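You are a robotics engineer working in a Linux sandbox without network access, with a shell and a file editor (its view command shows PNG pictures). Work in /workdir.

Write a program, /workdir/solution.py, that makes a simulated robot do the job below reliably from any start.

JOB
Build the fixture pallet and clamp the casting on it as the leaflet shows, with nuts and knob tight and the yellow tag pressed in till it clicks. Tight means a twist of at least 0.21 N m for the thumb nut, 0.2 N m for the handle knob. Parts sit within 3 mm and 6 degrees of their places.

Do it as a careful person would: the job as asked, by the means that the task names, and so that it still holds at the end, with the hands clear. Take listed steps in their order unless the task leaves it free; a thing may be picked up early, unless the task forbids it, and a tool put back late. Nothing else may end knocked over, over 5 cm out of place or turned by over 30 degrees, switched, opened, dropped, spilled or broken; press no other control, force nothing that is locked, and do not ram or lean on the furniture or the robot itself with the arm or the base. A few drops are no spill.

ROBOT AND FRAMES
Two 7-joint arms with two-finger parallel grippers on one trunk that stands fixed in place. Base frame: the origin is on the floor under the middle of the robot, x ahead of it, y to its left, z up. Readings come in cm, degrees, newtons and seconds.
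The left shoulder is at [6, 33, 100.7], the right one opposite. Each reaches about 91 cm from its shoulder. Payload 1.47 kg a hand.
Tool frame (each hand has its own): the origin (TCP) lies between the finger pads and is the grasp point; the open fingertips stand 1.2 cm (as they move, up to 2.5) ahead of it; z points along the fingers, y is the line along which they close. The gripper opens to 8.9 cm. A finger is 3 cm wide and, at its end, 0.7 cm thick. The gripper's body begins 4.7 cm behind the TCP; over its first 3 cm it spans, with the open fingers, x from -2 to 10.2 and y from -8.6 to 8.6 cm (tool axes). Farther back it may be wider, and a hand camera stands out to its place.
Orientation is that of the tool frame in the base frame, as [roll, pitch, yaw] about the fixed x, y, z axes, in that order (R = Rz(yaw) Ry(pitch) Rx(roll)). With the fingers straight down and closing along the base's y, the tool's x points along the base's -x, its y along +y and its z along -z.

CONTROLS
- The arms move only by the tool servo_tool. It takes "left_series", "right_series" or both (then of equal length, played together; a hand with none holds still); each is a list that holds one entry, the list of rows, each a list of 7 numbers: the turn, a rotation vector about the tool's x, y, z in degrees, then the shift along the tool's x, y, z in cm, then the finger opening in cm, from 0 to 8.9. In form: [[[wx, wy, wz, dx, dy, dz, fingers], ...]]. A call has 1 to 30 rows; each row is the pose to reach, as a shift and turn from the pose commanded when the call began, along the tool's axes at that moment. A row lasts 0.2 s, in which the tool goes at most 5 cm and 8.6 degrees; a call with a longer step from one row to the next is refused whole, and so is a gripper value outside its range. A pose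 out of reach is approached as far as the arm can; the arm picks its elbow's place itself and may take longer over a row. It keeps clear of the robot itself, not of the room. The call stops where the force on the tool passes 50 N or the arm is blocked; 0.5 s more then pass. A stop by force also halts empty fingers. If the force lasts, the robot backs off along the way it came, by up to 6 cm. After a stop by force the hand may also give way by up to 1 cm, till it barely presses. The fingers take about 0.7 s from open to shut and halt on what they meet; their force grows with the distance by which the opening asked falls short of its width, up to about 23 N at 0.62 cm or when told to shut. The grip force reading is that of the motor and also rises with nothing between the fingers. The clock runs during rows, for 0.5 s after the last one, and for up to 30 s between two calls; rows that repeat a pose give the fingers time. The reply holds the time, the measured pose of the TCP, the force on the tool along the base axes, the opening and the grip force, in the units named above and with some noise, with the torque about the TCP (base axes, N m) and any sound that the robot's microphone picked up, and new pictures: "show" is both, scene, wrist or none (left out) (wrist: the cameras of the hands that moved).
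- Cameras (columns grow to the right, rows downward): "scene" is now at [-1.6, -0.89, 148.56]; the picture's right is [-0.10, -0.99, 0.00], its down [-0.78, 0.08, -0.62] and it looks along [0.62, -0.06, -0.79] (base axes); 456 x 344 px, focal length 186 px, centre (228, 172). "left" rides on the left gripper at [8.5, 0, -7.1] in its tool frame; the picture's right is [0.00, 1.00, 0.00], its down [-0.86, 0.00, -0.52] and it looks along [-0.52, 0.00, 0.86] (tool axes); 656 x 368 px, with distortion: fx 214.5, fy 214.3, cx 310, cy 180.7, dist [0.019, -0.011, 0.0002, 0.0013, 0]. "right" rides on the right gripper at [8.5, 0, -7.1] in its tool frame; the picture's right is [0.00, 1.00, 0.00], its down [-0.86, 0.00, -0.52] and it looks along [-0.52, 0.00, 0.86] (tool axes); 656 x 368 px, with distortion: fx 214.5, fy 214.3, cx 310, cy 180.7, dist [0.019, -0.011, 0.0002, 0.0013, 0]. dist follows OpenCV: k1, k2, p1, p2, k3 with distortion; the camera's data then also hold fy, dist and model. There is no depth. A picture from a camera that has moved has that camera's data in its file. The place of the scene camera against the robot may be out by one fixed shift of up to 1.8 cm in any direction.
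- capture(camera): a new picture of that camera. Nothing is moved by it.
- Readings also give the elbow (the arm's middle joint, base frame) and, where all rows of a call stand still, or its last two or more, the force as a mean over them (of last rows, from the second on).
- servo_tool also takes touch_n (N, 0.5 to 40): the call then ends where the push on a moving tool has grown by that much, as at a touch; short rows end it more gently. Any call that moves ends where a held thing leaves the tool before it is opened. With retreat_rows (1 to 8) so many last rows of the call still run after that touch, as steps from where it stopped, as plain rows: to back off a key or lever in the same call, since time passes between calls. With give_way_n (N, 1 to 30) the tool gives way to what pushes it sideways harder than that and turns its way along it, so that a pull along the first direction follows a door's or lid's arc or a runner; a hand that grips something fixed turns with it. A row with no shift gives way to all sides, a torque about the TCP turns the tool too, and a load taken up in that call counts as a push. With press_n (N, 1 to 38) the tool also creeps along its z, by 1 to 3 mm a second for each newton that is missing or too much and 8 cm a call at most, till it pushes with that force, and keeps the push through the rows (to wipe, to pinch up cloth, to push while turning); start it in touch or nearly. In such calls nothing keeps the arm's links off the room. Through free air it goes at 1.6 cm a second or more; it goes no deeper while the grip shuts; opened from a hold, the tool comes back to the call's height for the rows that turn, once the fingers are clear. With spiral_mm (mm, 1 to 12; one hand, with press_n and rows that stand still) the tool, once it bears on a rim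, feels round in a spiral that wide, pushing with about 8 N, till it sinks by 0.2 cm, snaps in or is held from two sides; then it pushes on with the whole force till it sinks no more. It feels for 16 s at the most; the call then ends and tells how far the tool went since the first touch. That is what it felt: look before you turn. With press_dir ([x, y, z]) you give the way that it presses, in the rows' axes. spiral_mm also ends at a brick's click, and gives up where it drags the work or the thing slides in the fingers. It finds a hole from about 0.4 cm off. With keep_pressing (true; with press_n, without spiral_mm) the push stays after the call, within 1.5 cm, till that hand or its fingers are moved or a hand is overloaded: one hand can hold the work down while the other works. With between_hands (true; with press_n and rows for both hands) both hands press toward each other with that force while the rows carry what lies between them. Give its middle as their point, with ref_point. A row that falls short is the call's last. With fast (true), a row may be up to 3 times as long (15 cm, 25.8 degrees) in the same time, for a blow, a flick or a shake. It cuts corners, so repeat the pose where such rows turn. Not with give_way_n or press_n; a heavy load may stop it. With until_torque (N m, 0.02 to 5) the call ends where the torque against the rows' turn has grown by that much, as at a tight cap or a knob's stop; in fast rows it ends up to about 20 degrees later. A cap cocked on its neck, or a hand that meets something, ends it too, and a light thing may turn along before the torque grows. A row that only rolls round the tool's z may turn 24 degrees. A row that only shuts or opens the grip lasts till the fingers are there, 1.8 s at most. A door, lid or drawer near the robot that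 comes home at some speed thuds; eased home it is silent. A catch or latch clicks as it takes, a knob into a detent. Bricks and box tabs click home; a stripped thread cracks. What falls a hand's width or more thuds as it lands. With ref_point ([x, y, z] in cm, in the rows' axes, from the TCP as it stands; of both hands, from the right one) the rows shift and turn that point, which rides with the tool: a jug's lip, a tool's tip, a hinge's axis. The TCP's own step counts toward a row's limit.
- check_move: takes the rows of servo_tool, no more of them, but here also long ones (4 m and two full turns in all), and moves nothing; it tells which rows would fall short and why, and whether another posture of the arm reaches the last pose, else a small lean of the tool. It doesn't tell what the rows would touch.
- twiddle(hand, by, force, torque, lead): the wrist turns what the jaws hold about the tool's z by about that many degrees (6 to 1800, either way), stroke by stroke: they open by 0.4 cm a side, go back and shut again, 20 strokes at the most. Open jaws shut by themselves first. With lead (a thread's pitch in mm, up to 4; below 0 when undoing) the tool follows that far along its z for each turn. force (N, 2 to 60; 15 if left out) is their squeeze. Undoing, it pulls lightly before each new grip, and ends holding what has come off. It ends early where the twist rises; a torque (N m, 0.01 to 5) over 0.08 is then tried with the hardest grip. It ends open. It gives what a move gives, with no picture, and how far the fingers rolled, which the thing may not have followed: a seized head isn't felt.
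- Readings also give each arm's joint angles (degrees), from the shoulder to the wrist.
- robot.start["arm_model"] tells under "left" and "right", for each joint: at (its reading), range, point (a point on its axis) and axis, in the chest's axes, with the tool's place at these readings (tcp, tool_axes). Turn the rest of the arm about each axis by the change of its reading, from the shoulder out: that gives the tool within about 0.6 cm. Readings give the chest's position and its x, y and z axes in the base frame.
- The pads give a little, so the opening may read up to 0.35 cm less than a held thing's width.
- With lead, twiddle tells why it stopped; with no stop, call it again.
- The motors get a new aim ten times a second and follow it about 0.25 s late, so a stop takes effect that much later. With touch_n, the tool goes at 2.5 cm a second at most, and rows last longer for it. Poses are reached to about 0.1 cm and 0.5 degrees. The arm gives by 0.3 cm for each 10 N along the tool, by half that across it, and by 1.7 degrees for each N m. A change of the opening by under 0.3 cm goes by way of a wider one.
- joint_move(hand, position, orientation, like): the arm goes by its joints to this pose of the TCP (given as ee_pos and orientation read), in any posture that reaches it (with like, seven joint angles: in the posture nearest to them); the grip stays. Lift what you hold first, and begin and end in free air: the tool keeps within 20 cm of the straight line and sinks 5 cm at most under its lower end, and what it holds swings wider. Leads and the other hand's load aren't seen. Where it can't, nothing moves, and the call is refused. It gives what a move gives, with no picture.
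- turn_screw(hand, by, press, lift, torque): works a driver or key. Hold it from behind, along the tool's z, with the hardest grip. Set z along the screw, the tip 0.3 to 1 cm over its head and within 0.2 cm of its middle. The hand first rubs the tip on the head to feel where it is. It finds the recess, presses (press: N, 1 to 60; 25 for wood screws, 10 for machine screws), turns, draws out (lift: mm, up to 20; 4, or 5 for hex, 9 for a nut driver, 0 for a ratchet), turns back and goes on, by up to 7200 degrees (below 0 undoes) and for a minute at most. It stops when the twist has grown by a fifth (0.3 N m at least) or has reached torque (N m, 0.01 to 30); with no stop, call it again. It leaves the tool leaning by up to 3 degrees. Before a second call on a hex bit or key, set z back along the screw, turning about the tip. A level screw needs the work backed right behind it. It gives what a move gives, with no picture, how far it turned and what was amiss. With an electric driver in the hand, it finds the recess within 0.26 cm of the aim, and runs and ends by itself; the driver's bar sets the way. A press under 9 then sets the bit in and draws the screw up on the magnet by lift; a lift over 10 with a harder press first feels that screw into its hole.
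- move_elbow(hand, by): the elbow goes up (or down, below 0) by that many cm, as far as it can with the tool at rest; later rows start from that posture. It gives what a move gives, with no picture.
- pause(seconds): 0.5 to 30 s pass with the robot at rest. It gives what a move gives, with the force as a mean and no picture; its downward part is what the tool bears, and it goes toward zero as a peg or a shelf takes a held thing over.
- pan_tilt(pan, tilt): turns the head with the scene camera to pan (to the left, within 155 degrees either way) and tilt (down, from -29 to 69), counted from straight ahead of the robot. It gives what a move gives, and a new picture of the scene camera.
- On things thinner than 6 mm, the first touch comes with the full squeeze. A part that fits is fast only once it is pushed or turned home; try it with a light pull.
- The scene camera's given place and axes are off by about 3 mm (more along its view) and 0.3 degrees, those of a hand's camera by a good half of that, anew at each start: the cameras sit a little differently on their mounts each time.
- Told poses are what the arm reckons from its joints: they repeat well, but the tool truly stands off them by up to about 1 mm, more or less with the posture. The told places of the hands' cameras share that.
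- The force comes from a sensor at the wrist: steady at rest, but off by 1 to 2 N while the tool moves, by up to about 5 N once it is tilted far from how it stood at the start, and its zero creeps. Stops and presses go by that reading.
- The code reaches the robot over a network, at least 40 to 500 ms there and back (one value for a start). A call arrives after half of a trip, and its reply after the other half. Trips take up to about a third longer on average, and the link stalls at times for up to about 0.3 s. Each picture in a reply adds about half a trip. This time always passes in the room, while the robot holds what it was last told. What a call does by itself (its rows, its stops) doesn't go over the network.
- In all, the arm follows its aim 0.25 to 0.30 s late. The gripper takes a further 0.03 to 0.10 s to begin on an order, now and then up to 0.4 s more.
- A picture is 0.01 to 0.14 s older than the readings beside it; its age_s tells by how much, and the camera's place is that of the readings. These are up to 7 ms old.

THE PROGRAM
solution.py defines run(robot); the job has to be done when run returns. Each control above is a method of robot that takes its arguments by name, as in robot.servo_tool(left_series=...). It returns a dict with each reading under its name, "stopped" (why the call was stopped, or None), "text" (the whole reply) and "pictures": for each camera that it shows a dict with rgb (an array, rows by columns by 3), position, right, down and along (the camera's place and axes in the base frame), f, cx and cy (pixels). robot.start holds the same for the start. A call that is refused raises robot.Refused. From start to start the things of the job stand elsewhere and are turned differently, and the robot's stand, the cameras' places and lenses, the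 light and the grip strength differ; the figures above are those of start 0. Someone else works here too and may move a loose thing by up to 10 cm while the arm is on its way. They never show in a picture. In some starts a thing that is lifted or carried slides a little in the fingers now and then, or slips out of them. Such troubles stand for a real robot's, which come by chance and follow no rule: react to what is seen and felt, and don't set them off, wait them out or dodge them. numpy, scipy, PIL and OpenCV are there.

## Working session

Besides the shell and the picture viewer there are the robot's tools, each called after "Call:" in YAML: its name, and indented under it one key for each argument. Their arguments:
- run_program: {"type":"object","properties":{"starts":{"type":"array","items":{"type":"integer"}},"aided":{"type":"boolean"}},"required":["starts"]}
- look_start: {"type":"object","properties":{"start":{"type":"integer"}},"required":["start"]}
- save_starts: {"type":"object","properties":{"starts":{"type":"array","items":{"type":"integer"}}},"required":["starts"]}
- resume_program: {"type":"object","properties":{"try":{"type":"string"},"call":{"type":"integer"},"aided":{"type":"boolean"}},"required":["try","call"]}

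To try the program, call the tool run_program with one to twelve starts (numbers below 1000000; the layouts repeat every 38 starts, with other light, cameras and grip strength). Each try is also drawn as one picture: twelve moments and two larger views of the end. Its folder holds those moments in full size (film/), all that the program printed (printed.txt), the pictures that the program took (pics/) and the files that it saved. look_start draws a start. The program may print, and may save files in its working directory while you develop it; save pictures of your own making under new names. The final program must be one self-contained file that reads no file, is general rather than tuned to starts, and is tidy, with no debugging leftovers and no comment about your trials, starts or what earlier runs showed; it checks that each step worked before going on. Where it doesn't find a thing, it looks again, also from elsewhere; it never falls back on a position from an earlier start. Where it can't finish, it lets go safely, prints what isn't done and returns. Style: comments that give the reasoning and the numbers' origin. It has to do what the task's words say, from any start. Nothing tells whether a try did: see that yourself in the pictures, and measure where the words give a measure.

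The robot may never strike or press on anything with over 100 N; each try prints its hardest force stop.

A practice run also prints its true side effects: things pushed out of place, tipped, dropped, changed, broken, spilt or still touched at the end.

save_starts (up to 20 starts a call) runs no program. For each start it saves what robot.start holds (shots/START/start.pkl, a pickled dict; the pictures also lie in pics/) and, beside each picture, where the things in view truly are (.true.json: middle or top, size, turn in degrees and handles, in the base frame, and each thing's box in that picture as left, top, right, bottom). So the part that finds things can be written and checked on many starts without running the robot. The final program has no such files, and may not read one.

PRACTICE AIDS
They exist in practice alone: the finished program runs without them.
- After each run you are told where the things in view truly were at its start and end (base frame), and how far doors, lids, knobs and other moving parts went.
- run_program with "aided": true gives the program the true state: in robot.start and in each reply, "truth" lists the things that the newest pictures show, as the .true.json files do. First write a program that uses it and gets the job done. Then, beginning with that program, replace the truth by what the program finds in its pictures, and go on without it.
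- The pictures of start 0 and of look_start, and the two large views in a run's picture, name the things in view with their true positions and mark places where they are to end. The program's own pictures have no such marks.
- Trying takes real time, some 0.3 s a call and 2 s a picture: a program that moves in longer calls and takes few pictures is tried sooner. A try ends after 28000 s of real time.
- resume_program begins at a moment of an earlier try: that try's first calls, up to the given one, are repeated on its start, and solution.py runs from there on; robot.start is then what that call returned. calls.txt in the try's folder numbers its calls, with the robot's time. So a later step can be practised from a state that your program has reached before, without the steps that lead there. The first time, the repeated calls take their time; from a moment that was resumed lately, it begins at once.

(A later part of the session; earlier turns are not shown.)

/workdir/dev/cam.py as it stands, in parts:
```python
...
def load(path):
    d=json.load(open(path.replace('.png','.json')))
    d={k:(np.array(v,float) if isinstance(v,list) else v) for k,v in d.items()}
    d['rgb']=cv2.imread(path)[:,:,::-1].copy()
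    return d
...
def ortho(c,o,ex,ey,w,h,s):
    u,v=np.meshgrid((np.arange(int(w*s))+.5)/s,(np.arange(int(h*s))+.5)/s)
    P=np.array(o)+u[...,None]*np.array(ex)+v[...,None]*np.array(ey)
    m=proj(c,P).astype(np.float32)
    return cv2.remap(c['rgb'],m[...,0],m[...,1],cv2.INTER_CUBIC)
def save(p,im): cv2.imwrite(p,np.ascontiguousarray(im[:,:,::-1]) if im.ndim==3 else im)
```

```bash
cd /workdir; cat > dev/base1.py <<'EOF'
import numpy as np, cv2, pickle, time
from scipy.spatial.transform import Rotation as Rot
np.set_printoptions(precision=2, suppress=True, linewidth=200)
def rpy(o): return Rot.from_euler('xyz', o, degrees=True).as_matrix()
def turn(v): return Rot.from_rotvec(v, degrees=True).as_matrix()
def Rz(a): return turn([0, 0, a])
def Ry(a): return turn([0, a, 0])
def Rx(a): return turn([a, 0, 0])
DOWN = np.diag([-1., 1., -1.])
SH = {'left': np.array([6, 33, 100.7]), 'right': np.array([6, -33, 100.7])}
def unit(v): return v / np.linalg.norm(v)
def split(R):
    z = R[:, 2]; ax = np.cross([0, 0, -1.], z); s = np.linalg.norm(ax)
    lean = ax / s * np.degrees(np.arctan2(s, -z[2])) if s > 1e-9 else np.zeros(3)
    Y = turn(-lean) @ R @ DOWN
    return lean, np.degrees(np.arctan2(Y[1, 0], Y[0, 0]))
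def posture(name, p, R):
    z = R[:, 2]; F = p - 24.7 * z - SH[name]
    u = unit(np.array([F[0], F[1], 0]) + 20 * np.array([z[0], z[1], 0]))
    for _ in range(8):
        W = F - 7.6 * u; d = np.linalg.norm(W); r = np.hypot(W[0], W[1])
        e = np.arctan2(W[2], r) - np.arccos(np.clip((35.1**2 + d * d - 29.77**2) / (2 * 35.1 * d), -1, 1)) - np.radians(12.7)
        f = np.array([W[0] / r * np.cos(e), W[1] / r * np.cos(e), np.sin(e)])
        u = unit(f - (f @ z) * z)
    return d, np.degrees(np.arccos(f @ z)), np.degrees(np.arctan2(u @ R[:, 1], u @ R[:, 0]))
class Arm:
    def __init__(s, robot, name):
        s.robot, s.name = robot, name
        s.g = 8.9
        s.take(robot.start)
        s.g = min(8.9, robot.start[name + '_finger_gap'])
        if robot.start[name + '_grip_force'] > 3: s.g = 0.
    def take(s, r):
        s.last = r
        s.p = np.array(r[s.name + '_ee_pos'], float); s.R = rpy(r[s.name + '_orientation'])
        s.q = np.array(r[s.name + '_joint angles']); s.gap = r[s.name + '_finger_gap']
        s.F = np.array(r[s.name + '_force']); s.T = np.array(r[s.name + '_torque']); s.grip = r[s.name + '_grip_force']
        return r
    def az(s, p): return np.degrees(np.arctan2(p[1] - SH[s.name][1], p[0] - SH[s.name][0]))
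    def servo(s, rows, **kw):
        return s.take(s.robot.servo_tool(**{s.name + '_series': [[[float(v) for v in x] for x in rows]]}, **kw))
    def row(s, p, R, g):
        return list(Rot.from_matrix(s.R.T @ R).as_rotvec(degrees=True)) + list(s.R.T @ (p - s.p)) + [g]
    def go(s, p=None, R=None, g=None, step=4.0, hold=0, **kw):
        p = s.p if p is None else np.array(p, float)
        R = s.R if R is None else R
        if g is not None: s.g = g
        l0, y0 = split(s.R); l1, y1 = split(R)
        j7 = s.q[6] if s.name == 'left' else -s.q[6]
        want = -posture(s.name, p, R)[2]
        dy = (y1 - y0 + 180) % 360 - 180
        if abs(dy) > 20 or np.linalg.norm(p - s.p) > 10:
            dy += 360 * np.round((want - j7 + s.az(p) - s.az(s.p) - dy) / 360)
        n = int(max(1, np.ceil(np.linalg.norm(p - s.p) / step), np.ceil((abs(dy) + np.linalg.norm(l1 - l0)) / 8.0)))
        P = [(s.p + (p - s.p) * t, turn(l0 + (l1 - l0) * t) @ Rz(y0 + dy * t) @ DOWN) for t in np.arange(1, n + 1) / n]
        P += [P[-1]] * hold
        for i in range(0, len(P), 20):
            r = s.servo([s.row(a, b, s.g) for a, b in P[i:i + 20]], **kw)
            if r['stopped']: break
        if (r['stopped'] and 'touch_n' not in kw) or (np.linalg.norm(s.p - p) > 0.5 and not kw):
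            print('SHORT', s.name, r['stopped'], s.p, p, s.q, extra(r))
        return r
    def pic(s):
        return s.robot.capture(camera=s.name)['pictures'][s.name]
    def out(s, p, lean, rel=180):
        a = s.az(p)
        return Rz(a) @ Ry(-lean) @ Rz(rel) @ DOWN
def extra(r):
    return ' | '.join(l for l in r['text'].split('\n') if not l.startswith(('left_', 'right_', 'chest', 'head', 'time_s')))
EOF
cat dev/base1.py > solution.py; cat >> solution.py <<'EOF'

def run(robot):
    L = Arm(robot, 'left'); R = Arm(robot, 'right')
    t=time.time()
    L.go([40, 35, 105], Rz(180) @ DOWN); print(L.p, L.q, posture('left', L.p, L.R))
    R.go([45, -30, 105], Rz(180) @ DOWN); print(R.p, R.q, posture('right', R.p, R.R))
    # fingertip reach against opening: touch the bare table
    R.go([33, -17, 80], Rz(180) @ DOWN)
    for g in (8.9, 7, 5, 4, 3, 2, 1, 0):
        R.go([33, -17, 79], g=g, hold=2)
        r = R.go([33, -17, 75], step=0.25, touch_n=2)
        print(g, R.gap, R.p, R.F, r['stopped'], extra(r))
    R.go([33, -17, 100])
    # precision of plain moves
    for p in ([50, -20, 100], [50, -20, 95], [50.3, -20, 95], [50.3, -20.1, 95], [50.3, -20.1, 95], [60, -40, 100], [60, -40, 100]):
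        R.go(p, Rz(180) @ DOWN); print(p, R.p, R.last['right_orientation'], R.F, R.q, posture('right', R.p, R.R))
    # the left camera looks at the right gripper
    R.go([48, -12, 100], Rz(180) @ DOWN, g=8.9)
    L.go([48, 18, 100], Rz(-90) @ Ry(-50) @ DOWN)
    for yaw in (180, 90):
        for g in (8.9, 3):
            R.go(R=Rz(yaw) @ DOWN, g=g, hold=3)
            c = L.pic(); print('pose', R.p, R.last['right_orientation'], R.gap)
    print(time.time()-t)
EOF
```

```text
(no output)
```

Call:
run_program:
  starts: [14]

```text
start 14: the program ran to its end; ended at 71 s after 40 calls; force stops 0; side effects: none; picture: runs/007_start14/film.png
truly, at the start (base frame, cm): rest post middle [30.4, -6.8, 77.3], turned 82.0 degrees; rest post middle [35.3, -45.8, 77.3], turned 13.0 degrees; rest post middle [44.8, -44.2, 77.3], turned 44.0 degrees; rest post middle [43.5, -5.7, 77.3], turned -2.0 degrees; centre pillar middle [58.0, -42.9, 76.3], turned 131.0 degrees; locating spigot middle [30.8, 24.3, 75.5], turned -87.0 degrees; datum ball middle [65.5, -17.0, 76.7], turned 135.0 degrees; handle block middle [32.7, 37.2, 75.1], turned 103.0 degrees; casting middle [50.4, 41.5, 75.7], turned 76.0 degrees; clamp sleeve middle [56.0, -27.0, 80.1], turned -90.0 degrees; clamp finger middle [25.0, -0.6, 74.5], turned -87.0 degrees; clamp washer middle [32.5, -27.0, 76.6], turned -90.0 degrees; clamp sleeve middle [56.0, -34.0, 80.1], turned -90.0 degrees; clamp finger middle [38.5, -39.8, 74.5], turned 1.0 degrees; clamp washer middle [32.5, -34.0, 76.6], turned -90.0 degrees; thumb nut middle [39.9, -43.6, 74.8], turned 171.0 degrees
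truly, at the end (base frame, cm): rest post middle [30.4, -6.8, 77.3], turned 82.0 degrees; rest post middle [35.3, -45.8, 77.3], turned 13.0 degrees; rest post middle [44.8, -44.2, 77.3], turned 44.0 degrees; rest post middle [43.5, -5.7, 77.3], turned -2.0 degrees; locating spigot middle [30.8, 24.3, 75.5], turned -87.0 degrees; datum ball middle [65.5, -17.0, 76.7], turned 135.0 degrees; handle block middle [32.7, 37.2, 75.1], turned 103.0 degrees; casting middle [50.4, 41.5, 75.7], turned 76.0 degrees; clamp sleeve middle [56.0, -27.0, 80.1], turned -90.0 degrees; clamp finger middle [25.0, -0.6, 74.5], turned -87.0 degrees; clamp washer middle [32.5, -27.0, 76.6], turned -90.0 degrees; clamp sleeve middle [56.0, -34.0, 80.1], turned -90.0 degrees; clamp finger middle [38.5, -39.8, 74.5], turned 1.0 degrees; thumb nut middle [39.9, -43.6, 74.8], turned 171.0 degrees; thumb nut middle [56.5, -6.0, 74.8], turned 73.0 degrees; thumb nut middle [65.7, -22.2, 74.8], turned -139.0 degrees
hanged by as much as was asked; the commanded pose now lies on the row's line, as far along as the tool got right joints allow a turn about the tool's z of: [140.0, -210.0] | stopped in row 6 (right hand): the force on the tool changed by as much as was asked; the commanded pose now lies on the row's line, as far along as the tool got
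0 0.0 [ 33.02 -17.05  78.05] [ 0.  -0.1 -0.5] stopped in row 6 (right hand): the force on the tool changed by as much as was asked; the commanded pose now lies on the row's line, as far along as the tool got right joints allow a turn about the tool's z of: [140.0, -210.0] | stopped in row 6 (right hand): the force on the tool changed by as much as was asked; the commanded pose now lies on the row's line, as far along as the tool got
[50, -20, 100] [ 50.   -20.03  99.99] [179.7, 0.2, 0.2] [ 0.2  0.  -0.4] [ 37.6  -3.2 -20.6 114.8  -1.5  68.4  17.4] (np.float64(45.28930097343196), np.float64(68.5453372825373), np.float64(-16.42479870922918))
[50, -20, 95] [ 50.04 -19.94  95.05] [-179.8, 0.0, -0.3] [-0.2  0.   0. ] [ 37.   -1.  -20.4 120.8  -0.1  60.1  16.9] (np.float64(42.78230571387202), np.float64(60.10434740427858), np.float64(-16.62285996953342))
[50.3, -20, 95] [ 50.23 -19.99  94.89] [-179.8, 0.0, 0.2] [ 0.   0.2 -0.3] [ 36.9  -0.6 -20.5 120.7   0.   59.8  16.1] (np.float64(42.86307138591417), np.float64(59.89239946329468), np.float64(-15.995039882346209))
[50.3, -20.1, 95] [ 50.34 -20.04  95.03] [179.8, -0.1, 0.2] [-0.4  0.  -0.1] [ 36.9  -0.5 -20.5 120.3  -0.5  60.2  16.4] (np.float64(43.01371517587189), np.float64(60.1652850482036), np.float64(-16.31604157940102))
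[50.3, -20.1, 95] [ 50.36 -20.19  95.03] [179.7, -0.1, -0.3] [-0.3  0.3 -0.6] [ 36.8  -0.5 -20.5 120.3  -0.5  60.2  16.8] (np.float64(43.00660019860559), np.float64(60.198892729491185), np.float64(-16.727852975126538))
[60, -40, 100] [ 59.97 -39.93  99.76] [-179.6, 0.1, 0.3] [0.1 0.4 0.2] [ 21.9  15.9 -33.8  94.8   9.6  72.4 -14.2] (np.float64(52.565363138202706), np.float64(71.75476218750678), np.float64(7.89950409176674))
[60, -40, 100] [ 59.99 -40.09 100.08] [179.8, 0.0, -0.3] [-0.3  0.3  0.1] [ 22.1  15.7 -34.   94.5   8.9  72.6 -13.3] (np.float64(52.66814883629681), np.float64(72.0188308555483), np.float64(7.035903200185054))
pose [ 47.98 -11.97 100.08] [-179.7, -0.1, 0.0] 8.87
pose [ 48.   -11.98 100.1 ] [179.8, 0.3, 0.4] 2.94
pose [ 48.03 -11.97 100.05] [180.0, -0.1, -105.1] 8.87
pose [ 48.01 -11.99 100.04] [-179.9, -0.2, -105.2] 2.94
86.00656008720398
```

```bash
cd /workdir; cat runs/007_start14/printed.txt | cut -c1-330; ls runs/007_start14/pics
```

```text
[ 40.05  34.98 105.  ] [ -7.7 -27.    3.6 128.9   1.4  78.1  -4.8] (np.float64(39.32360515938574), np.float64(78.1985604145218), np.float64(-3.146042313504585))
[ 44.99 -29.99 104.99] [ 37.1 -19.6 -27.8 120.5  -9.   77.2  13.1] (np.float64(42.847863488500586), np.float64(76.47536685220372), np.float64(-4.643182027352978))
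8.9 8.87 [ 32.97 -16.99  76.83] [0.2 0.  1.2] stopped in row 11 (right hand): the force on the tool changed by as much as was asked; the commanded pose now lies on the row's line, as far along as the tool got right joints allow a turn about the tool's z of: [140.0, -210.0] | stopped in row 11 (right hand): the force on the tool 
7 7.01 [ 33.01 -16.99  77.47] [0.1 0.  0.1] stopped in row 8 (right hand): the force on the tool changed by as much as was asked; the commanded pose now lies on the row's line, as far along as the tool got right joints allow a turn about the tool's z of: [140.0, -210.0] | stopped in row 8 (right hand): the force on the tool chan
5 4.99 [ 32.96 -16.97  77.88] [-0.3 -0.6  1.3] stopped in row 7 (right hand): the force on the tool changed by as much as was asked; the commanded pose now lies on the row's line, as far along as the tool got right joints allow a turn about the tool's z of: [140.0, -210.0] | stopped in row 7 (right hand): the force on the tool c
4 4.0 [ 32.99 -17.    77.99] [0. 0. 1.] stopped in row 6 (right hand): the force on the tool changed by as much as was asked; the commanded pose now lies on the row's line, as far along as the tool got right joints allow a turn about the tool's z of: [140.0, -210.0] | stopped in row 6 (right hand): the force on the tool changed 
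3 3.01 [ 32.97 -17.04  78.08] [ 0.  -0.1  1. ] stopped in row 6 (right hand): the force on the tool changed by as much as was asked; the commanded pose now lies on the row's line, as far along as the tool got right joints allow a turn about the tool's z of: [140.0, -210.0] | stopped in row 6 (right hand): the force on the tool c
2 2.01 [ 33.   -16.99  78.12] [-0.3 -0.3  0.8] stopped in row 5 (right hand): the force on the tool changed by as much as was asked; the commanded pose now lies on the row's line, as far along as the tool got right joints allow a turn about the tool's z of: [140.0, -210.0] | stopped in row 5 (right hand): the force on the tool c
1 0.99 [ 33.04 -16.93  78.1 ] [-0.1  0.1 -0.2] stopped in row 6 (right hand): the force on the tool changed by as much as was asked; the commanded pose now lies on the row's line, as far along as the tool got right joints allow a turn about the tool's z of: [140.0, -210.0] | stopped in row 6 (right hand): the force on the tool c
0 0.0 [ 33.02 -17.05  78.05] [ 0.  -0.1 -0.5] stopped in row 6 (right hand): the force on the tool changed by as much as was asked; the commanded pose now lies on the row's line, as far along as the tool got right joints allow a turn about the tool's z of: [140.0, -210.0] | stopped in row 6 (right hand): the force on the tool ch
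[50, -20, 100] [ 50.   -20.03  99.99] [179.7, 0.2, 0.2] [ 0.2  0.  -0.4] [ 37.6  -3.2 -20.6 114.8  -1.5  68.4  17.4] (np.float64(45.28930097343196), np.float64(68.5453372825373), np.float64(-16.42479870922918))
[50, -20, 95] [ 50.04 -19.94  95.05] [-179.8, 0.0, -0.3] [-0.2  0.   0. ] [ 37.   -1.  -20.4 120.8  -0.1  60.1  16.9] (np.float64(42.78230571387202), np.float64(60.10434740427858), np.float64(-16.62285996953342))
[50.3, -20, 95] [ 50.23 -19.99  94.89] [-179.8, 0.0, 0.2] [ 0.   0.2 -0.3] [ 36.9  -0.6 -20.5 120.7   0.   59.8  16.1] (np.float64(42.86307138591417), np.float64(59.89239946329468), np.float64(-15.995039882346209))
[50.3, -20.1, 95] [ 50.34 -20.04  95.03] [179.8, -0.1, 0.2] [-0.4  0.  -0.1] [ 36.9  -0.5 -20.5 120.3  -0.5  60.2  16.4] (np.float64(43.01371517587189), np.float64(60.1652850482036), np.float64(-16.31604157940102))
[50.3, -20.1, 95] [ 50.36 -20.19  95.03] [179.7, -0.1, -0.3] [-0.3  0.3 -0.6] [ 36.8  -0.5 -20.5 120.3  -0.5  60.2  16.8] (np.float64(43.00660019860559), np.float64(60.198892729491185), np.float64(-16.727852975126538))
[60, -40, 100] [ 59.97 -39.93  99.76] [-179.6, 0.1, 0.3] [0.1 0.4 0.2] [ 21.9  15.9 -33.8  94.8   9.6  72.4 -14.2] (np.float64(52.565363138202706), np.float64(71.75476218750678), np.float64(7.89950409176674))
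[60, -40, 100] [ 59.99 -40.09 100.08] [179.8, 0.0, -0.3] [-0.3  0.3  0.1] [ 22.1  15.7 -34.   94.5   8.9  72.6 -13.3] (np.float64(52.66814883629681), np.float64(72.0188308555483), np.float64(7.035903200185054))
pose [ 47.98 -11.97 100.08] [-179.7, -0.1, 0.0] 8.87
pose [ 48.   -11.98 100.1 ] [179.8, 0.3, 0.4] 2.94
pose [ 48.03 -11.97 100.05] [180.0, -0.1, -105.1] 8.87
pose [ 48.01 -11.99 100.04] [-179.9, -0.2, -105.2] 2.94
86.00656008720398
000_left.json
000_left.png
000_right.json
000_right.png
000_scene.json
000_scene.png
042_left.json
042_left.png
044_left.json
044_left.png
049_left.json
049_left.png
051_left.json
051_left.png
```

```bash
cd /workdir; sed -i 's/want = -posture/want = posture/' dev/base1.py; python3 -c "
import sys,glob; sys.path.insert(0,'dev')
from cam import *
ims=[]
for n,yaw in (('042',0),('044',0),('049',-105.1),('051',-105.1)):
    c=load(f'runs/007_start14/pics/{n}_left.png')
    a=np.radians(yaw)
    ex=np.array([np.cos(a),np.sin(a),0]) if yaw==0 else np.array([np.sin(a),-np.cos(a),0])
    S=18
    im=ortho(c,np.array([48,-12,100+22])-13*ex,ex,[0,0,-1],26,26,S).copy()
    for k in range(-12,13,2):
        cv2.line(im,((k+13)*S,0),((k+13)*S,8),(255,0,255),1); cv2.putText(im,str(k),((k+13)*S-5,20),0,.35,(255,0,255))
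        for z in range(-2,22,2): cv2.circle(im,((k+13)*S,(22-z)*S),1,(255,0,255),-1)
    for z in range(-2,22,2): cv2.putText(im,str(z),(0,(22-z)*S),0,.35,(255,0,255))
    ims.append(im)
save('pics/a.png',np.hstack(ims))
"
```

```text
(no output)
```

View /workdir/pics/a.png

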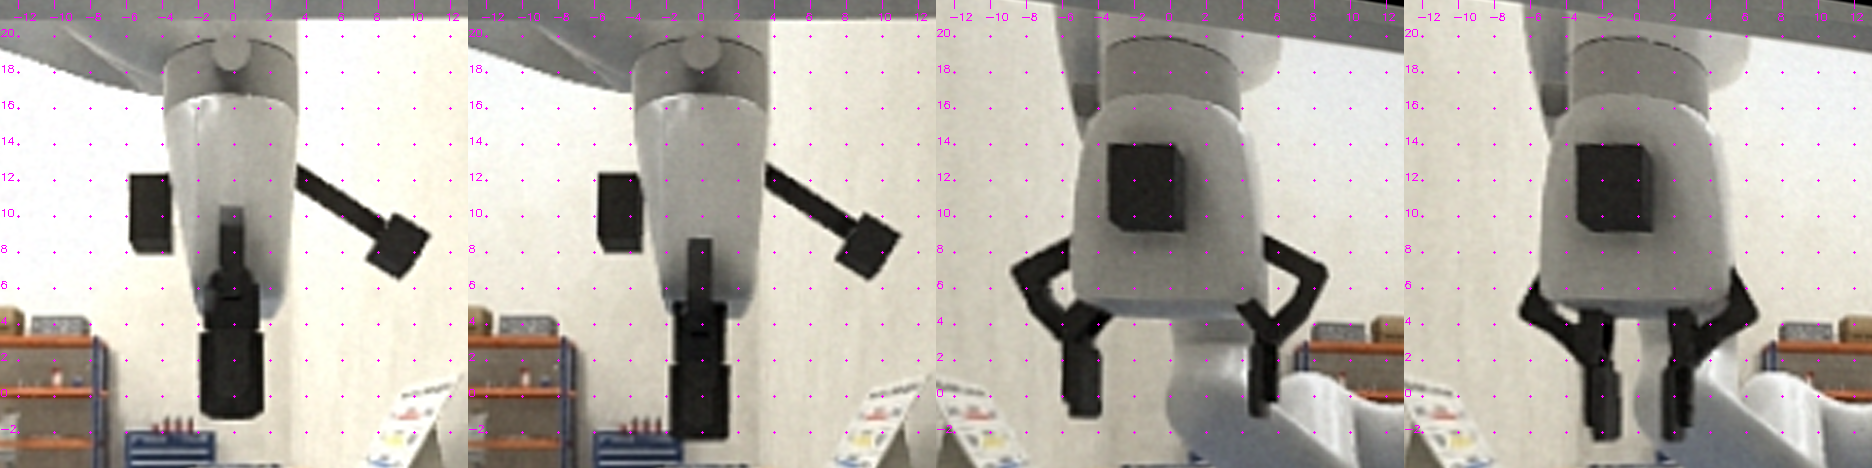

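```bash
cd /workdir; cat > dev/core.py <<'EOF'
import numpy as np, cv2, pickle, time
from scipy.spatial.transform import Rotation as Rot
np.set_printoptions(precision=2, suppress=True, linewidth=200)
def rpy(o): return Rot.from_euler('xyz', o, degrees=True).as_matrix()
def turn(v): return Rot.from_rotvec(v, degrees=True).as_matrix()
def Rz(a): return turn([0, 0, a])
def Ry(a): return turn([0, a, 0])
def Rx(a): return turn([a, 0, 0])
DOWN = np.diag([-1., 1., -1.])
SH = {'left': np.array([6, 33, 100.7]), 'right': np.array([6, -33, 100.7])}
CAM = np.array([8.5, 0, -7.1])
def unit(v): return v / np.linalg.norm(v)
def split(R):
    z = R[:, 2]; ax = np.cross([0, 0, -1.], z); s = np.linalg.norm(ax)
    lean = ax / s * np.degrees(np.arctan2(s, -z[2])) if s > 1e-9 else np.zeros(3)
    Y = turn(-lean) @ R @ DOWN
    return lean, np.degrees(np.arctan2(Y[1, 0], Y[0, 0]))
def posture(name, p, R):
    z = R[:, 2]; F = p - 24.7 * z - SH[name]
    u = unit(np.array([F[0], F[1], 0]) + 20 * np.array([z[0], z[1], 0]))
    for _ in range(8):
        W = F - 7.6 * u; d = np.linalg.norm(W); r = np.hypot(W[0], W[1])
        e = np.arctan2(W[2], r) - np.arccos(np.clip((35.1**2 + d * d - 29.77**2) / (2 * 35.1 * d), -1, 1)) - np.radians(12.7)
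        f = np.array([W[0] / r * np.cos(e), W[1] / r * np.cos(e), np.sin(e)])
        u = unit(f - (f @ z) * z)
    return np.array([d, np.degrees(np.arccos(f @ z)), np.degrees(np.arctan2(u @ R[:, 1], u @ R[:, 0]))])
class Arm:
    def __init__(s, robot, name):
        s.robot, s.name = robot, name
        s.take(robot.start); s.p, s.R = s.mp, s.mR
        s.g = min(8.9, robot.start[name + '_finger_gap'])
        if robot.start[name + '_grip_force'] > 3: s.g = 0.
    def take(s, r):
        s.last = r
        s.mp = np.array(r[s.name + '_ee_pos'], float); s.mR = rpy(r[s.name + '_orientation'])
        s.q = np.array(r[s.name + '_joint angles']); s.gap = r[s.name + '_finger_gap']
        s.F = np.array(r[s.name + '_force']); s.T = np.array(r[s.name + '_torque']); s.grip = r[s.name + '_grip_force']
        return r
    def az(s, p): return np.degrees(np.arctan2(p[1] - SH[s.name][1], p[0] - SH[s.name][0]))
    def rows(s, P):
        return [[[float(v) for v in (*Rot.from_matrix(s.R.T @ R).as_rotvec(degrees=True), *(s.R.T @ (p - s.p)), s.g)] for p, R in P]]
    def done(s, r, P, free=True):
        s.take(r); s.p, s.R = P[-1]
        if r['stopped'] or not free or np.linalg.norm(s.mp - s.p) > 0.5: s.p, s.R = s.mp, s.mR
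    def path(s, p, R, step=4.5, ang=8.0, n=None):
        l0, y0 = split(s.R); l1, y1 = split(R)
        j7 = s.q[6] if s.name == 'left' else -s.q[6]
        want = posture(s.name, p, R)[2]
        dy = (y1 - y0 + 180) % 360 - 180
        if abs(dy) > 20 or np.linalg.norm(p - s.p) > 10:
            dy += 360 * np.round((want - j7 + s.az(p) - s.az(s.p) - dy) / 360)
        n = n or int(max(1, np.ceil(np.linalg.norm(p - s.p) / step), np.ceil((abs(dy) + np.linalg.norm(l1 - l0)) / ang)))
        return [(s.p + (p - s.p) * t, turn(l0 + (l1 - l0) * t) @ Rz(y0 + dy * t) @ DOWN) for t in np.arange(1, n + 1) / n]
    def go(s, p=None, R=None, g=None, step=4.5, ang=8.0, hold=0, **kw):
        p = s.p if p is None else np.array(p, float)
        R = s.R if R is None else R
        if g is not None: s.g = g
        P = s.path(p, R, step, ang)
        P += [P[-1]] * hold
        for i in range(0, len(P), 20):
            r = s.robot.servo_tool(**{s.name + '_series': s.rows(P[i:i + 20])}, **kw)
            s.done(r, P[i:i + 20], not ({'press_n', 'give_way_n'} & set(kw)))
            if r['stopped']: break
        if (r['stopped'] and 'touch_n' not in kw) or (np.linalg.norm(s.mp - p) > 0.5 and not kw):
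            print('SHORT', s.name, r['stopped'], s.mp, p, s.q, extra(r))
        return r
    def pic(s):
        return s.robot.capture(camera=s.name)['pictures'][s.name]
    def out(s, p, lean, rel=180):
        return Rz(s.az(p)) @ Ry(-lean) @ Rz(rel) @ DOWN
def both(goals, show=None):
    n = max(len(a.path(np.array(p, float), R)) for a, p, R in goals)
    PP = [a.path(np.array(p, float), R, n=n) for a, p, R in goals]
    for i in range(0, n, 20):
        kw = {'show': show} if show and i + 20 >= n else {}
        r = goals[0][0].robot.servo_tool(**{a.name + '_series': a.rows(P[i:i + 20]) for (a, _, _), P in zip(goals, PP)}, **kw)
        for (a, _, _), P in zip(goals, PP): a.done(r, P[i:i + 20])
    for a, p, R in goals:
        if np.linalg.norm(a.mp - p) > .5: print('SHORT', a.name, a.mp, p, a.q, extra(r))
    return r
def extra(r):
    return ' | '.join(l for l in r['text'].split('\n') if not l.startswith(('left_', 'right_', 'chest', 'head', 'time_s', 'left joints', 'right joints')))
EOF
cat dev/core.py dev/cam.py > solution.py; cat >> solution.py <<'EOF'

def run(robot):
    L = Arm(robot, 'left'); R = Arm(robot, 'right')
    t=time.time()
    both([(L, [42, 42, 108], Rz(180) @ DOWN), (R, [42, -48, 108], Rz(180) @ DOWN)])
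    sc = robot.pan_tilt(pan=0, tilt=48)['pictures']['scene']
    g = ortho(sc, [100, 50, 77], [0, -1, 0], [-1, 0, 0], 100, 75, 2).astype(np.float32).mean(2)
    inner = cv2.blur(g, (34, 50)); outer = cv2.blur(g, (46, 62))
    s = (outer * 46 * 62 - inner * 34 * 50) / (46 * 62 - 34 * 50) - inner
    s[:30] = 0; s[122:] = 0
    i, j = np.unravel_index(s.argmax(), s.shape)
    P = np.array([100 - i / 2, 50 - j / 2, 0]); print('pallet', P)
    T = {}
    def view(a, cam, lean, rel):
        cam = P + cam
        while True:
            Rr = a.out(cam, lean, rel); p = cam - Rr @ CAM
            if posture(a.name, p, Rr)[0] < 62: return a, p, Rr
            cam = cam - Rz(a.az(cam)) @ [1, 0, 0]
    for l, r in [(([-12, 42, 104], 25, 180), ([-14, -48, 104], 25, 180)), (([6, 40, 104], 25, 180), ([6, -48, 104], 25, 180)),
                 (([6, 14, 106], 20, 180), ([6, -28, 106], 25, 180)), (([-16, 14, 106], 25, 180), ([-16, -26, 104], 25, 180)),
                 (([0, -6, 105], 0, 150), ([-16, -40, 104], 0, 270)), (([-12, 4, 105], 0, 80), ([6, -40, 104], 10, 120)),
                 (([-16, 36, 105], 0, 120), ([4, -8, 106], 20, 180)), (([-10, 50, 105], 0, 250), ([-14, -2, 105], 10, 270))]:
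        res = both([view(L, *l), view(R, *r)], 'wrist')
        print(L.mp - L.p, Rot.from_matrix(L.R.T @ L.mR).as_rotvec(degrees=True), R.mp - R.p, Rot.from_matrix(R.R.T @ R.mR).as_rotvec(degrees=True), L.q, R.q)
        for x in res.get('truth', []): T[(x['name'], tuple(x['centre']))] = x
    pickle.dump(list(T.values()), open('truth.pkl', 'wb'))
    print(len(T), time.time() - t)
EOF
```

```text
(no output)
```

Call:
run_program:
  starts: [0,5,23,32]
  aided: true

```text
start 0: the program ran to its end; ended at 34 s after 11 calls; force stops 0; side effects: none; picture: runs/008_start0/film.png
truly, at the start (base frame, cm): rest post middle [69.8, -52.8, 77.3], turned -171.0 degrees; rest post middle [40.5, -29.5, 77.3], turned 68.0 degrees; rest post middle [59.8, -53.2, 77.3], turned 22.0 degrees; rest post middle [78.5, -16.5, 77.3], turned -153.0 degrees; centre pillar middle [80.2, -41.7, 76.3], turned 13.0 degrees; locating spigot middle [43.5, 15.8, 75.5], turned -44.0 degrees; datum ball middle [78.4, -23.0, 76.7], turned 32.0 degrees; handle block middle [47.7, 32.7, 75.1], turned 94.0 degrees; casting middle [65.6, 24.0, 75.7], turned -92.0 degrees; clamp sleeve middle [71.0, -37.0, 80.1], turned -90.0 degrees; clamp finger middle [51.8, -20.1, 76.1], turned -93.0 degrees; clamp washer middle [47.5, -37.0, 76.6], turned -90.0 degrees; clamp sleeve middle [71.0, -44.0, 80.1], turned -90.0 degrees; clamp finger middle [60.7, -25.1, 76.1], turned -39.0 degrees; clamp washer middle [47.5, -44.0, 76.6], turned -90.0 degrees; thumb nut middle [45.7, -18.7, 75.1], turned 65.0 degrees
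truly, at the end (base frame, cm): rest post middle [69.8, -52.8, 77.3], turned -171.0 degrees; rest post middle [40.5, -29.5, 77.3], turned 68.0 degrees; rest post middle [59.8, -53.2, 77.3], turned 22.0 degrees; rest post middle [78.5, -16.5, 77.3], turned -153.0 degrees; centre pillar middle [80.2, -41.7, 76.3], turned 13.0 degrees; locating spigot middle [43.5, 15.8, 75.5], turned -44.0 degrees; datum ball middle [78.4, -23.0, 76.7], turned 32.0 degrees; handle block middle [47.7, 32.7, 75.1], turned 94.0 degrees; casting middle [65.6, 24.0, 75.7], turned -92.0 degrees; clamp sleeve middle [71.0, -37.0, 80.1], turned -90.0 degrees; clamp finger middle [51.8, -20.1, 76.1], turned -93.0 degrees; clamp washer middle [47.5, -37.0, 76.6], turned -90.0 degrees; clamp sleeve middle [71.0, -44.0, 80.1], turned -90.0 degrees; clamp finger middle [60.7, -25.1, 76.1], turned -39.0 degrees; clamp washer middle [47.5, -44.0, 76.6], turned -90.0 degrees; thumb nut middle [45.7, -18.7, 75.1], turned 65.0 degrees
pallet [64.5 -3.5  0. ]
[-0.05 -0.02 -0.03] [-0.02  0.1   0.04] [-0.08 -0.05 -0.02] [-0.17 -0.2  -0.07] [-22.  -22.8  16.4 153.   14.1  24.5 -10.3] [-29.9 -19.1   7.7 150.5   5.4  23.8  -4.1]
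[-0.01 -0.03 -0.  ] [ 0.04  0.   -0.09] [-0.04 -0.07  0.13] [0.06 0.   0.09] [-23.6  12.2  21.1 117.   -9.1  26.8   6.5] [-26.7  15.9  11.2 111.   -5.7  28.5   3.9]
[-0.02 -0.01 -0.  ] [ 0.04  0.   -0.12] [ 0.02 -0.07 -0.04] [-0.01  0.1   0.03] [ -9.   19.5  31.7 102.4 -15.6  41.6  10.3] [-16.9  10.3  18.7 115.8  -6.3  29.6   4.3]
[ 0.04 -0.05  0.06] [ 0.01 -0.1   0.18] [ 0.07 -0.1   0.01] [-0.06  0.2  -0.08] [ -3.5 -24.6  31.8 147.8  24.8  30.3 -18.2] [-10.7 -32.9  17.2 159.8  18.9  27.7 -13.7]
[-0.03 -0.01  0.07] [0.2 0.1 0. ] [0.07 0.07 0.08] [0.1  0.1  0.12] [ 12.2  43.1  36.6  59.7 -24.3  83.8 -22.6] [ -12.7   -4.4  -11.8  121.3   -1.    63.1 -100. ]
[-0.05 -0.02  0.04] [-0.   -0.1  -0.05] [-0.03 -0.07  0.03] [ 0.02  0.11 -0.04] [-12.5  32.5  53.5  84.  -26.5  76.6 -92.1] [  6.1  23.7 -10.2  89.5   3.4  57.1  64.8]
[-0.07  0.02  0.1 ] [0.1  0.2  0.33] [-0.03 -0.08  0.07] [-0.09 -0.1  -0.02] [-52.5 -20.8  37.9 131.1  14.   66.1 -83.2] [ 11.5  12.8   7.9 108.3  -3.   39.1   1.9]
[-0.03 -0.06  0.  ] [-0.1   0.3  -0.25] [ 0.   -0.08 -0.02] [-0.2  -0.02  0.11] [-76.7   5.1  72.9 113.1  -5.7  65.4  84.2] [  4.1   6.3  18.6 110.5  -0.4  53.4 -98.9]
18 40.9702410697937

start 5: the program ran to its end; ended at 31 s after 11 calls; force stops 0; side effects: none; picture: runs/008_start5/film.png
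truly, at the start (base frame, cm): rest post middle [45.1, -35.6, 77.3], turned -15.0 degrees; rest post middle [68.0, -46.6, 75.1], turned -175.0 degrees; rest post middle [59.8, -51.1, 77.3], turned -38.0 degrees; rest post middle [83.9, -36.8, 75.1], turned -91.0 degrees; centre pillar middle [45.8, -28.9, 76.3], turned -26.0 degrees; locating spigot middle [47.9, 25.2, 75.5], turned 40.0 degrees; datum ball middle [83.5, -27.9, 76.7], turned 82.0 degrees; handle block middle [49.9, 53.6, 75.1], turned -94.0 degrees; casting middle [67.6, 27.7, 75.7], turned 78.0 degrees; clamp sleeve middle [76.0, -32.0, 80.1], turned -90.0 degrees; clamp finger middle [55.9, -36.9, 76.1], turned 90.0 degrees; clamp washer middle [52.5, -32.0, 76.6], turned -90.0 degrees; clamp sleeve middle [76.0, -39.0, 80.1], turned -90.0 degrees; clamp finger middle [70.4, -32.9, 76.1], turned 17.0 degrees; clamp washer middle [52.5, -39.0, 76.6], turned -90.0 degrees; thumb nut middle [46.8, 2.6, 74.8], turned 81.0 degrees
truly, at the end (base frame, cm): rest post middle [45.1, -35.6, 77.3], turned -15.0 degrees; rest post middle [68.0, -46.6, 75.1], turned -175.0 degrees; rest post middle [59.8, -51.1, 77.3], turned -38.0 degrees; rest post middle [83.9, -36.8, 75.1], turned -91.0 degrees; centre pillar middle [45.8, -28.9, 76.3], turned -26.0 degrees; locating spigot middle [47.9, 25.2, 75.5], turned 40.0 degrees; datum ball middle [83.5, -27.9, 76.7], turned 82.0 degrees; handle block middle [49.9, 53.6, 75.1], turned -94.0 degrees; casting middle [67.6, 27.7, 75.7], turned 78.0 degrees; clamp sleeve middle [76.0, -32.0, 80.1], turned -90.0 degrees; clamp finger middle [55.9, -36.9, 76.1], turned 90.0 degrees; clamp washer middle [52.5, -32.0, 76.6], turned -90.0 degrees; clamp sleeve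 middle [76.0, -39.0, 80.1], turned -90.0 degrees; clamp finger middle [70.4, -32.9, 76.1], turned 17.0 degrees; clamp washer middle [52.5, -39.0, 76.6], turned -90.0 degrees; thumb nut middle [46.8, 2.6, 74.8], turned 81.0 degrees
pallet [72.5  2.   0. ]
[ 0.06 -0.11 -0.06] [-0.1  -0.1   0.01] [-0.04 -0.   -0.05] [-0.1   0.   -0.01] [-10.   -4.3  -1.3 136.4   0.   23.    0.1] [-35.4  -7.8  21.7 139.6   6.5  22.8  -4.7]
[ 0.07 -0.09 -0.09] [-0.19 -0.4  -0.02] [-0.03 -0.07 -0.06] [-0.2  -0.1   0.21] [-7.5 26.9  0.5 94.6 -0.2 33.8  0.2] [-26.3  29.2  19.2  93.  -15.7  35.   10. ]
[ 0.06 -0.15 -0.02] [-0.1  0.1  0. ] [-0.04  0.   -0.03] [-0.16 -0.1  -0.08] [ 7.5 29.4  7.5 84.5 -5.  46.2  3. ] [-16.5  27.5  26.4  93.5 -19.2  37.7  11.8]
[-0.   -0.09 -0.06] [ 0.3   0.2  -0.01] [-0.04 -0.04 -0.03] [-0.26  0.3  -0.09] [  7.4 -11.   11.3 139.6   3.8  25.9  -2.6] [-19.6 -14.6  30.6 144.8  16.3  23.2 -11.9]
[-0.03 -0.16  0.03] [ 0.   -0.1   0.31] [-0.07 -0.07 -0.02] [ 0.1  -0.2   0.05] [ 16.2  39.3  15.9  60.6 -10.1  81.5 -29.2] [-25.9   8.6  11.4 106.3  -2.1  65.3 -98. ]
[ 0.06 -0.02 -0.01] [0.2  0.1  0.25] [-0.    0.06  0.  ] [-0.09  0.13  0.06] [   1.3   34.8   26.4   70.1  -14.9   78.3 -100.1] [ 3.5 41.3 -1.7 61.5 -0.2 67.4 66.4]
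[-0.01 -0.1   0.05] [0.2  0.1  0.15] [-0.08 -0.   -0.11] [-0.05 -0.2  -0.14] [-23.1  -0.4   8.5 115.4   0.1  64.8 -69.2] [  9.3  32.4  15.7  80.9 -11.4  48.3   6.2]
[ 0.09 -0.05  0.02] [-0.1  -0.3  -0.11] [-0.03 -0.03 -0.02] [-0.1   0.01 -0.05] [-13.4  19.8   3.4  89.4  -1.   70.9  78.8] [ -4.3  29.5  37.3  84.  -18.8  62.5 -87.1]
18 38.56058931350708

start 23: the program ran to its end; ended at 38 s after 11 calls; force stops 0; side effects: none; picture: runs/008_start23/film.png
truly, at the start (base frame, cm): rest post middle [70.3, -15.9, 77.3], turned 3.0 degrees; rest post middle [43.4, -44.2, 77.3], turned 103.0 degrees; rest post middle [76.6, -23.6, 75.1], turned -72.0 degrees; rest post middle [67.8, -26.2, 75.1], turned 84.0 degrees; centre pillar middle [63.8, -39.6, 76.3], turned -167.0 degrees; locating spigot middle [38.4, 28.1, 75.5], turned -91.0 degrees; datum ball middle [68.8, -2.6, 76.7], turned 120.0 degrees; handle block middle [36.2, 42.3, 75.1], turned 94.0 degrees; casting middle [59.2, 44.4, 75.7], turned -17.0 degrees; clamp sleeve middle [61.0, -27.0, 80.1], turned -90.0 degrees; clamp finger middle [36.5, -8.4, 75.4], turned -95.0 degrees; clamp washer middle [37.5, -27.0, 76.6], turned -90.0 degrees; clamp sleeve middle [61.0, -34.0, 80.1], turned -90.0 degrees; clamp finger middle [67.2, -18.2, 74.5], turned -103.0 degrees; clamp washer middle [37.5, -34.0, 76.6], turned -90.0 degrees; thumb nut middle [40.4, -20.7, 76.4], turned 27.0 degrees
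truly, at the end (base frame, cm): rest post middle [70.3, -15.9, 77.3], turned 3.0 degrees; rest post middle [43.4, -44.2, 77.3], turned 103.0 degrees; rest post middle [76.6, -23.6, 75.1], turned -72.0 degrees; rest post middle [67.8, -26.2, 75.1], turned 84.0 degrees; centre pillar middle [63.8, -39.6, 76.3], turned -167.0 degrees; locating spigot middle [38.4, 28.1, 75.5], turned -91.0 degrees; datum ball middle [68.8, -2.6, 76.7], turned 120.0 degrees; handle block middle [36.2, 42.3, 75.1], turned 94.0 degrees; casting middle [59.2, 44.4, 75.7], turned -17.0 degrees; clamp sleeve middle [61.0, -27.0, 80.1], turned -90.0 degrees; clamp finger middle [36.5, -8.4, 75.4], turned -95.0 degrees; clamp washer middle [37.5, -27.0, 76.6], turned -90.0 degrees; clamp sleeve middle [61.0, -34.0, 80.1], turned -90.0 degrees; clamp finger middle [67.2, -18.2, 74.5], turned -103.0 degrees; clamp washer middle [37.5, -34.0, 76.6], turned -90.0 degrees; thumb nut middle [40.4, -20.7, 76.4], turned 27.0 degrees
pallet [54.  6.  0.]
[ 0.01 -0.    0.04] [-0.17 -0.1  -0.07] [-0.04  0.05 -0.  ] [-0.05  0.1  -0.11] [-16.1 -42.2  -7.8 166.   -9.4  31.3   6.6] [  4.1 -57.4 -22.1 170.8 -29.8  42.1  20.7]
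[ 0.02 -0.09 -0.08] [ 0.03  0.1  -0.06] [-0.13 -0.02 -0.  ] [-0.32  0.1   0.03] [ -6.   -4.6  -7.5 136.8  -1.6  22.6   1.4] [ 24.4  -7.5 -34.2 138.3 -10.5  23.1   7.9]
[ 0.02 -0.1   0.03] [ 0.15  0.2  -0.13] [-0.01 -0.1   0.04] [-0.12  0.1  -0.17] [  7.9  -6.4   5.7 131.6   0.7  34.6  -0.3] [ 34.3  -8.  -22.8 136.   -6.8  26.4   4.7]
[ 0.08 -0.06 -0.05] [ 0.19 -0.   -0.19] [ 0.02 -0.01  0.06] [-0.06 -0.2  -0.08] [ 16.6 -58.1   6.2 169.8   8.1  43.4  -5.5] [ 32.9 -57.6 -13.  172.1 -17.8  40.9  12.3]
[-0.05 -0.03 -0.1 ] [ 0.1  -0.1  -0.01] [-0.    0.08  0.03] [-0.1  -0.    0.31] [ 21.6   7.4   8.7 106.2  -1.4  66.4 -33.7] [ 45.  -46.  -49.7 140.3 -34.4  76.2 -73. ]
[ 0.05 -0.04 -0.06] [ 0.2   0.1  -0.07] [-0.07 -0.07 -0.02] [ 0.01 -0.17  0.09] [  15.9   -4.1    5.7  119.6    0.6   64.3 -111.1] [ 41.6   2.5 -34.5 118.2   0.2  49.9  68.3]
[-0.02 -0.02 -0.03] [-0.1  -0.1   0.11] [-0.01 -0.    0.04] [-0.03  0.1   0.1 ] [-15.8 -35.6 -11.9 145.9  -7.5  69.4 -67.2] [ 50.    2.8 -19.4 121.3   1.5  35.9  -0.9]
[ 0.07 -0.07 -0.01] [-0.2  -0.    0.18] [-0.07 -0.02 -0.03] [0.1  0.08 0.13] [-33.2  -9.6  12.3 125.1   2.3  64.1  78.9] [  48.4    2.4  -11.1  114.8    2.9   53.2 -101.6]
17 46.2421293258667

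start 32: the program ran to its end; ended at 33 s after 12 calls; force stops 0; side effects: none; picture: runs/008_start32/film.png
truly, at the start (base frame, cm): rest post middle [30.2, -35.4, 77.3], turned -76.0 degrees; rest post middle [50.4, -1.0, 77.3], turned 166.0 degrees; rest post middle [63.5, -3.3, 77.3], turned -2.0 degrees; rest post middle [31.1, -40.2, 77.3], turned -151.0 degrees; centre pillar middle [49.4, -8.1, 77.9], turned -107.0 degrees; locating spigot middle [33.8, 28.3, 75.5], turned -24.0 degrees; datum ball middle [24.9, -12.3, 76.7], turned 143.0 degrees; handle block middle [33.2, 39.8, 75.1], turned 15.0 degrees; casting middle [53.3, 38.1, 75.7], turned -97.0 degrees; clamp sleeve middle [56.0, -22.0, 80.1], turned -90.0 degrees; clamp finger middle [24.9, -18.5, 74.5], turned 100.0 degrees; clamp washer middle [32.5, -22.0, 76.6], turned -90.0 degrees; clamp sleeve middle [56.0, -29.0, 80.1], turned -90.0 degrees; clamp finger middle [34.6, -8.8, 76.1], turned -137.0 degrees; clamp washer middle [32.5, -29.0, 76.6], turned -90.0 degrees; thumb nut middle [52.2, -33.0, 75.3], turned -60.0 degrees
truly, at the end (base frame, cm): rest post middle [30.2, -35.4, 77.3], turned -76.0 degrees; rest post middle [50.4, -1.0, 77.3], turned 166.0 degrees; rest post middle [63.5, -3.3, 77.3], turned -2.0 degrees; rest post middle [31.1, -40.2, 77.3], turned -151.0 degrees; centre pillar middle [49.4, -8.1, 77.9], turned -107.0 degrees; locating spigot middle [33.8, 28.3, 75.5], turned -24.0 degrees; datum ball middle [24.9, -12.3, 76.7], turned 143.0 degrees; handle block middle [33.2, 39.8, 75.1], turned 15.0 degrees; casting middle [53.3, 38.1, 75.7], turned -97.0 degrees; clamp sleeve middle [56.0, -22.0, 80.1], turned -90.0 degrees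; clamp finger middle [24.9, -18.5, 74.5], turned 100.0 degrees; clamp washer middle [32.5, -22.0, 76.6], turned -90.0 degrees; clamp sleeve middle [56.0, -29.0, 80.1], turned -90.0 degrees; clamp finger middle [34.6, -8.8, 76.1], turned -137.0 degrees; clamp washer middle [32.5, -29.0, 76.6], turned -90.0 degrees; thumb nut middle [52.2, -33.0, 75.3], turned -60.0 degrees
pallet [49.5 11.5  0. ]
[0.02 0.01 0.05] [ 0.    0.2  -0.22] [ 0.03 -0.01 -0.01] [-0.03  0.2  -0.15] [-22.  -47.3 -13.3 168.  -17.3  34.2  12.3] [  8.7 -79.3 -17.6 177.9 -25.1  57.2  17.5]
[ 0.04 -0.04 -0.03] [-0.01  0.   -0.19] [ 0.03 -0.06 -0.02] [-0.2   0.1  -0.22] [ -5.7  -9.8 -15.  141.8  -5.9  22.8   4.5] [ 23.3 -17.8 -28.5 147.5 -19.3  24.2  14. ]
[ 0.02 -0.05  0.06] [ 0.3  -0.2   0.27] [-0.02 -0.05  0.01] [-0.19 -0.1  -0.24] [ 10.3 -17.   -1.4 141.7  -1.3  35.4   0.9] [ 40.3 -14.  -22.  141.3 -11.2  27.1   8.1]
[-0.   -0.05  0.01] [ 0.07 -0.2  -0.14] [0.01 0.02 0.11] [ 0.   -0.1   0.21] [ 15.8 -81.5  -0.3 176.1  -0.6  60.6   0.8] [ 43.1 -62.8 -11.1 174.  -15.4  44.1  10.9]
[-0.01 -0.06 -0.09] [-0.1 -0.2  0.1] [-0.01 -0.04  0.09] [ 0.2   0.2  -0.11] [ 30.1  -5.2  -3.1 120.7  -0.4  64.7 -35.2] [ 51.1 -54.9 -45.2 145.6 -35.7  81.6 -72.2]
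[-0.01 -0.02  0.03] [ 0.1   0.1  -0.05] [-0.01 -0.1   0.05] [ 0.13 -0.01 -0.18] [  30.9  -17.3  -13.2  132.1   -4.2   64.8 -109. ] [ 40.3  -6.5 -24.9 127.   -5.8  49.1  73.2]
[ 0.    0.01 -0.03] [-0.2  0.3 -0.2] [-0.    0.02 -0.02] [0.19 0.   0.04] [-13.1 -43.9 -24.5 148.3 -17.1  73.6 -58.2] [ 51.8   1.7 -14.4 122.6   1.   35.8  -0.8]
[-0.02  0.02 -0.01] [ 0.2  -0.   -0.31] [-0.07 -0.01  0.01] [-0.1   0.14 -0.24] [-30.  -10.    0.6 125.6   0.1  64.5  81.1] [  50.4    5.    -5.1  111.6    2.8   53.6 -101.5]
16 42.52027750015259
```

```bash
cd /workdir; ls runs runs/*start5 runs/*start5/pics
```

```text
runs:
002_start1
004_start0
005_start14
006_start14
007_start14
008_start0
008_start23
008_start32
008_start5

runs/008_start5:
calls.txt
film
film.png
pics
printed.txt
solution.py
truth.pkl

runs/008_start5/pics:
000_left.json
000_left.png
000_right.json
000_right.png
000_scene.json
000_scene.png
004_scene.json
004_scene.png
005_left.json
005_left.png
005_right.json
005_right.png
006_left.json
006_left.png
006_right.json
006_right.png
007_left.json
007_left.png
007_right.json
007_right.png
009_left.json
009_left.png
009_right.json
009_right.png
010_left.json
010_left.png
010_right.json
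010_right.png
012_left.json
012_left.png
012_right.json
012_right.png
013_left.json
013_left.png
013_right.json
013_right.png
015_left.json
015_left.png
015_right.json
015_right.png
```

```bash
cd /workdir; python3 -c "
import cv2,glob,numpy as np
f=sorted(glob.glob('runs/008_start5/pics/*right.png'))[1:]
g=sorted(glob.glob('runs/008_start5/pics/*left.png'))[1:]
ims=[cv2.imread(x) for x in f+g[:4]]
cv2.imwrite('pics/a.png',np.vstack([np.hstack(ims[i:i+3]) for i in (0,3,6,9)]))
"
```

```text
(no output)
```

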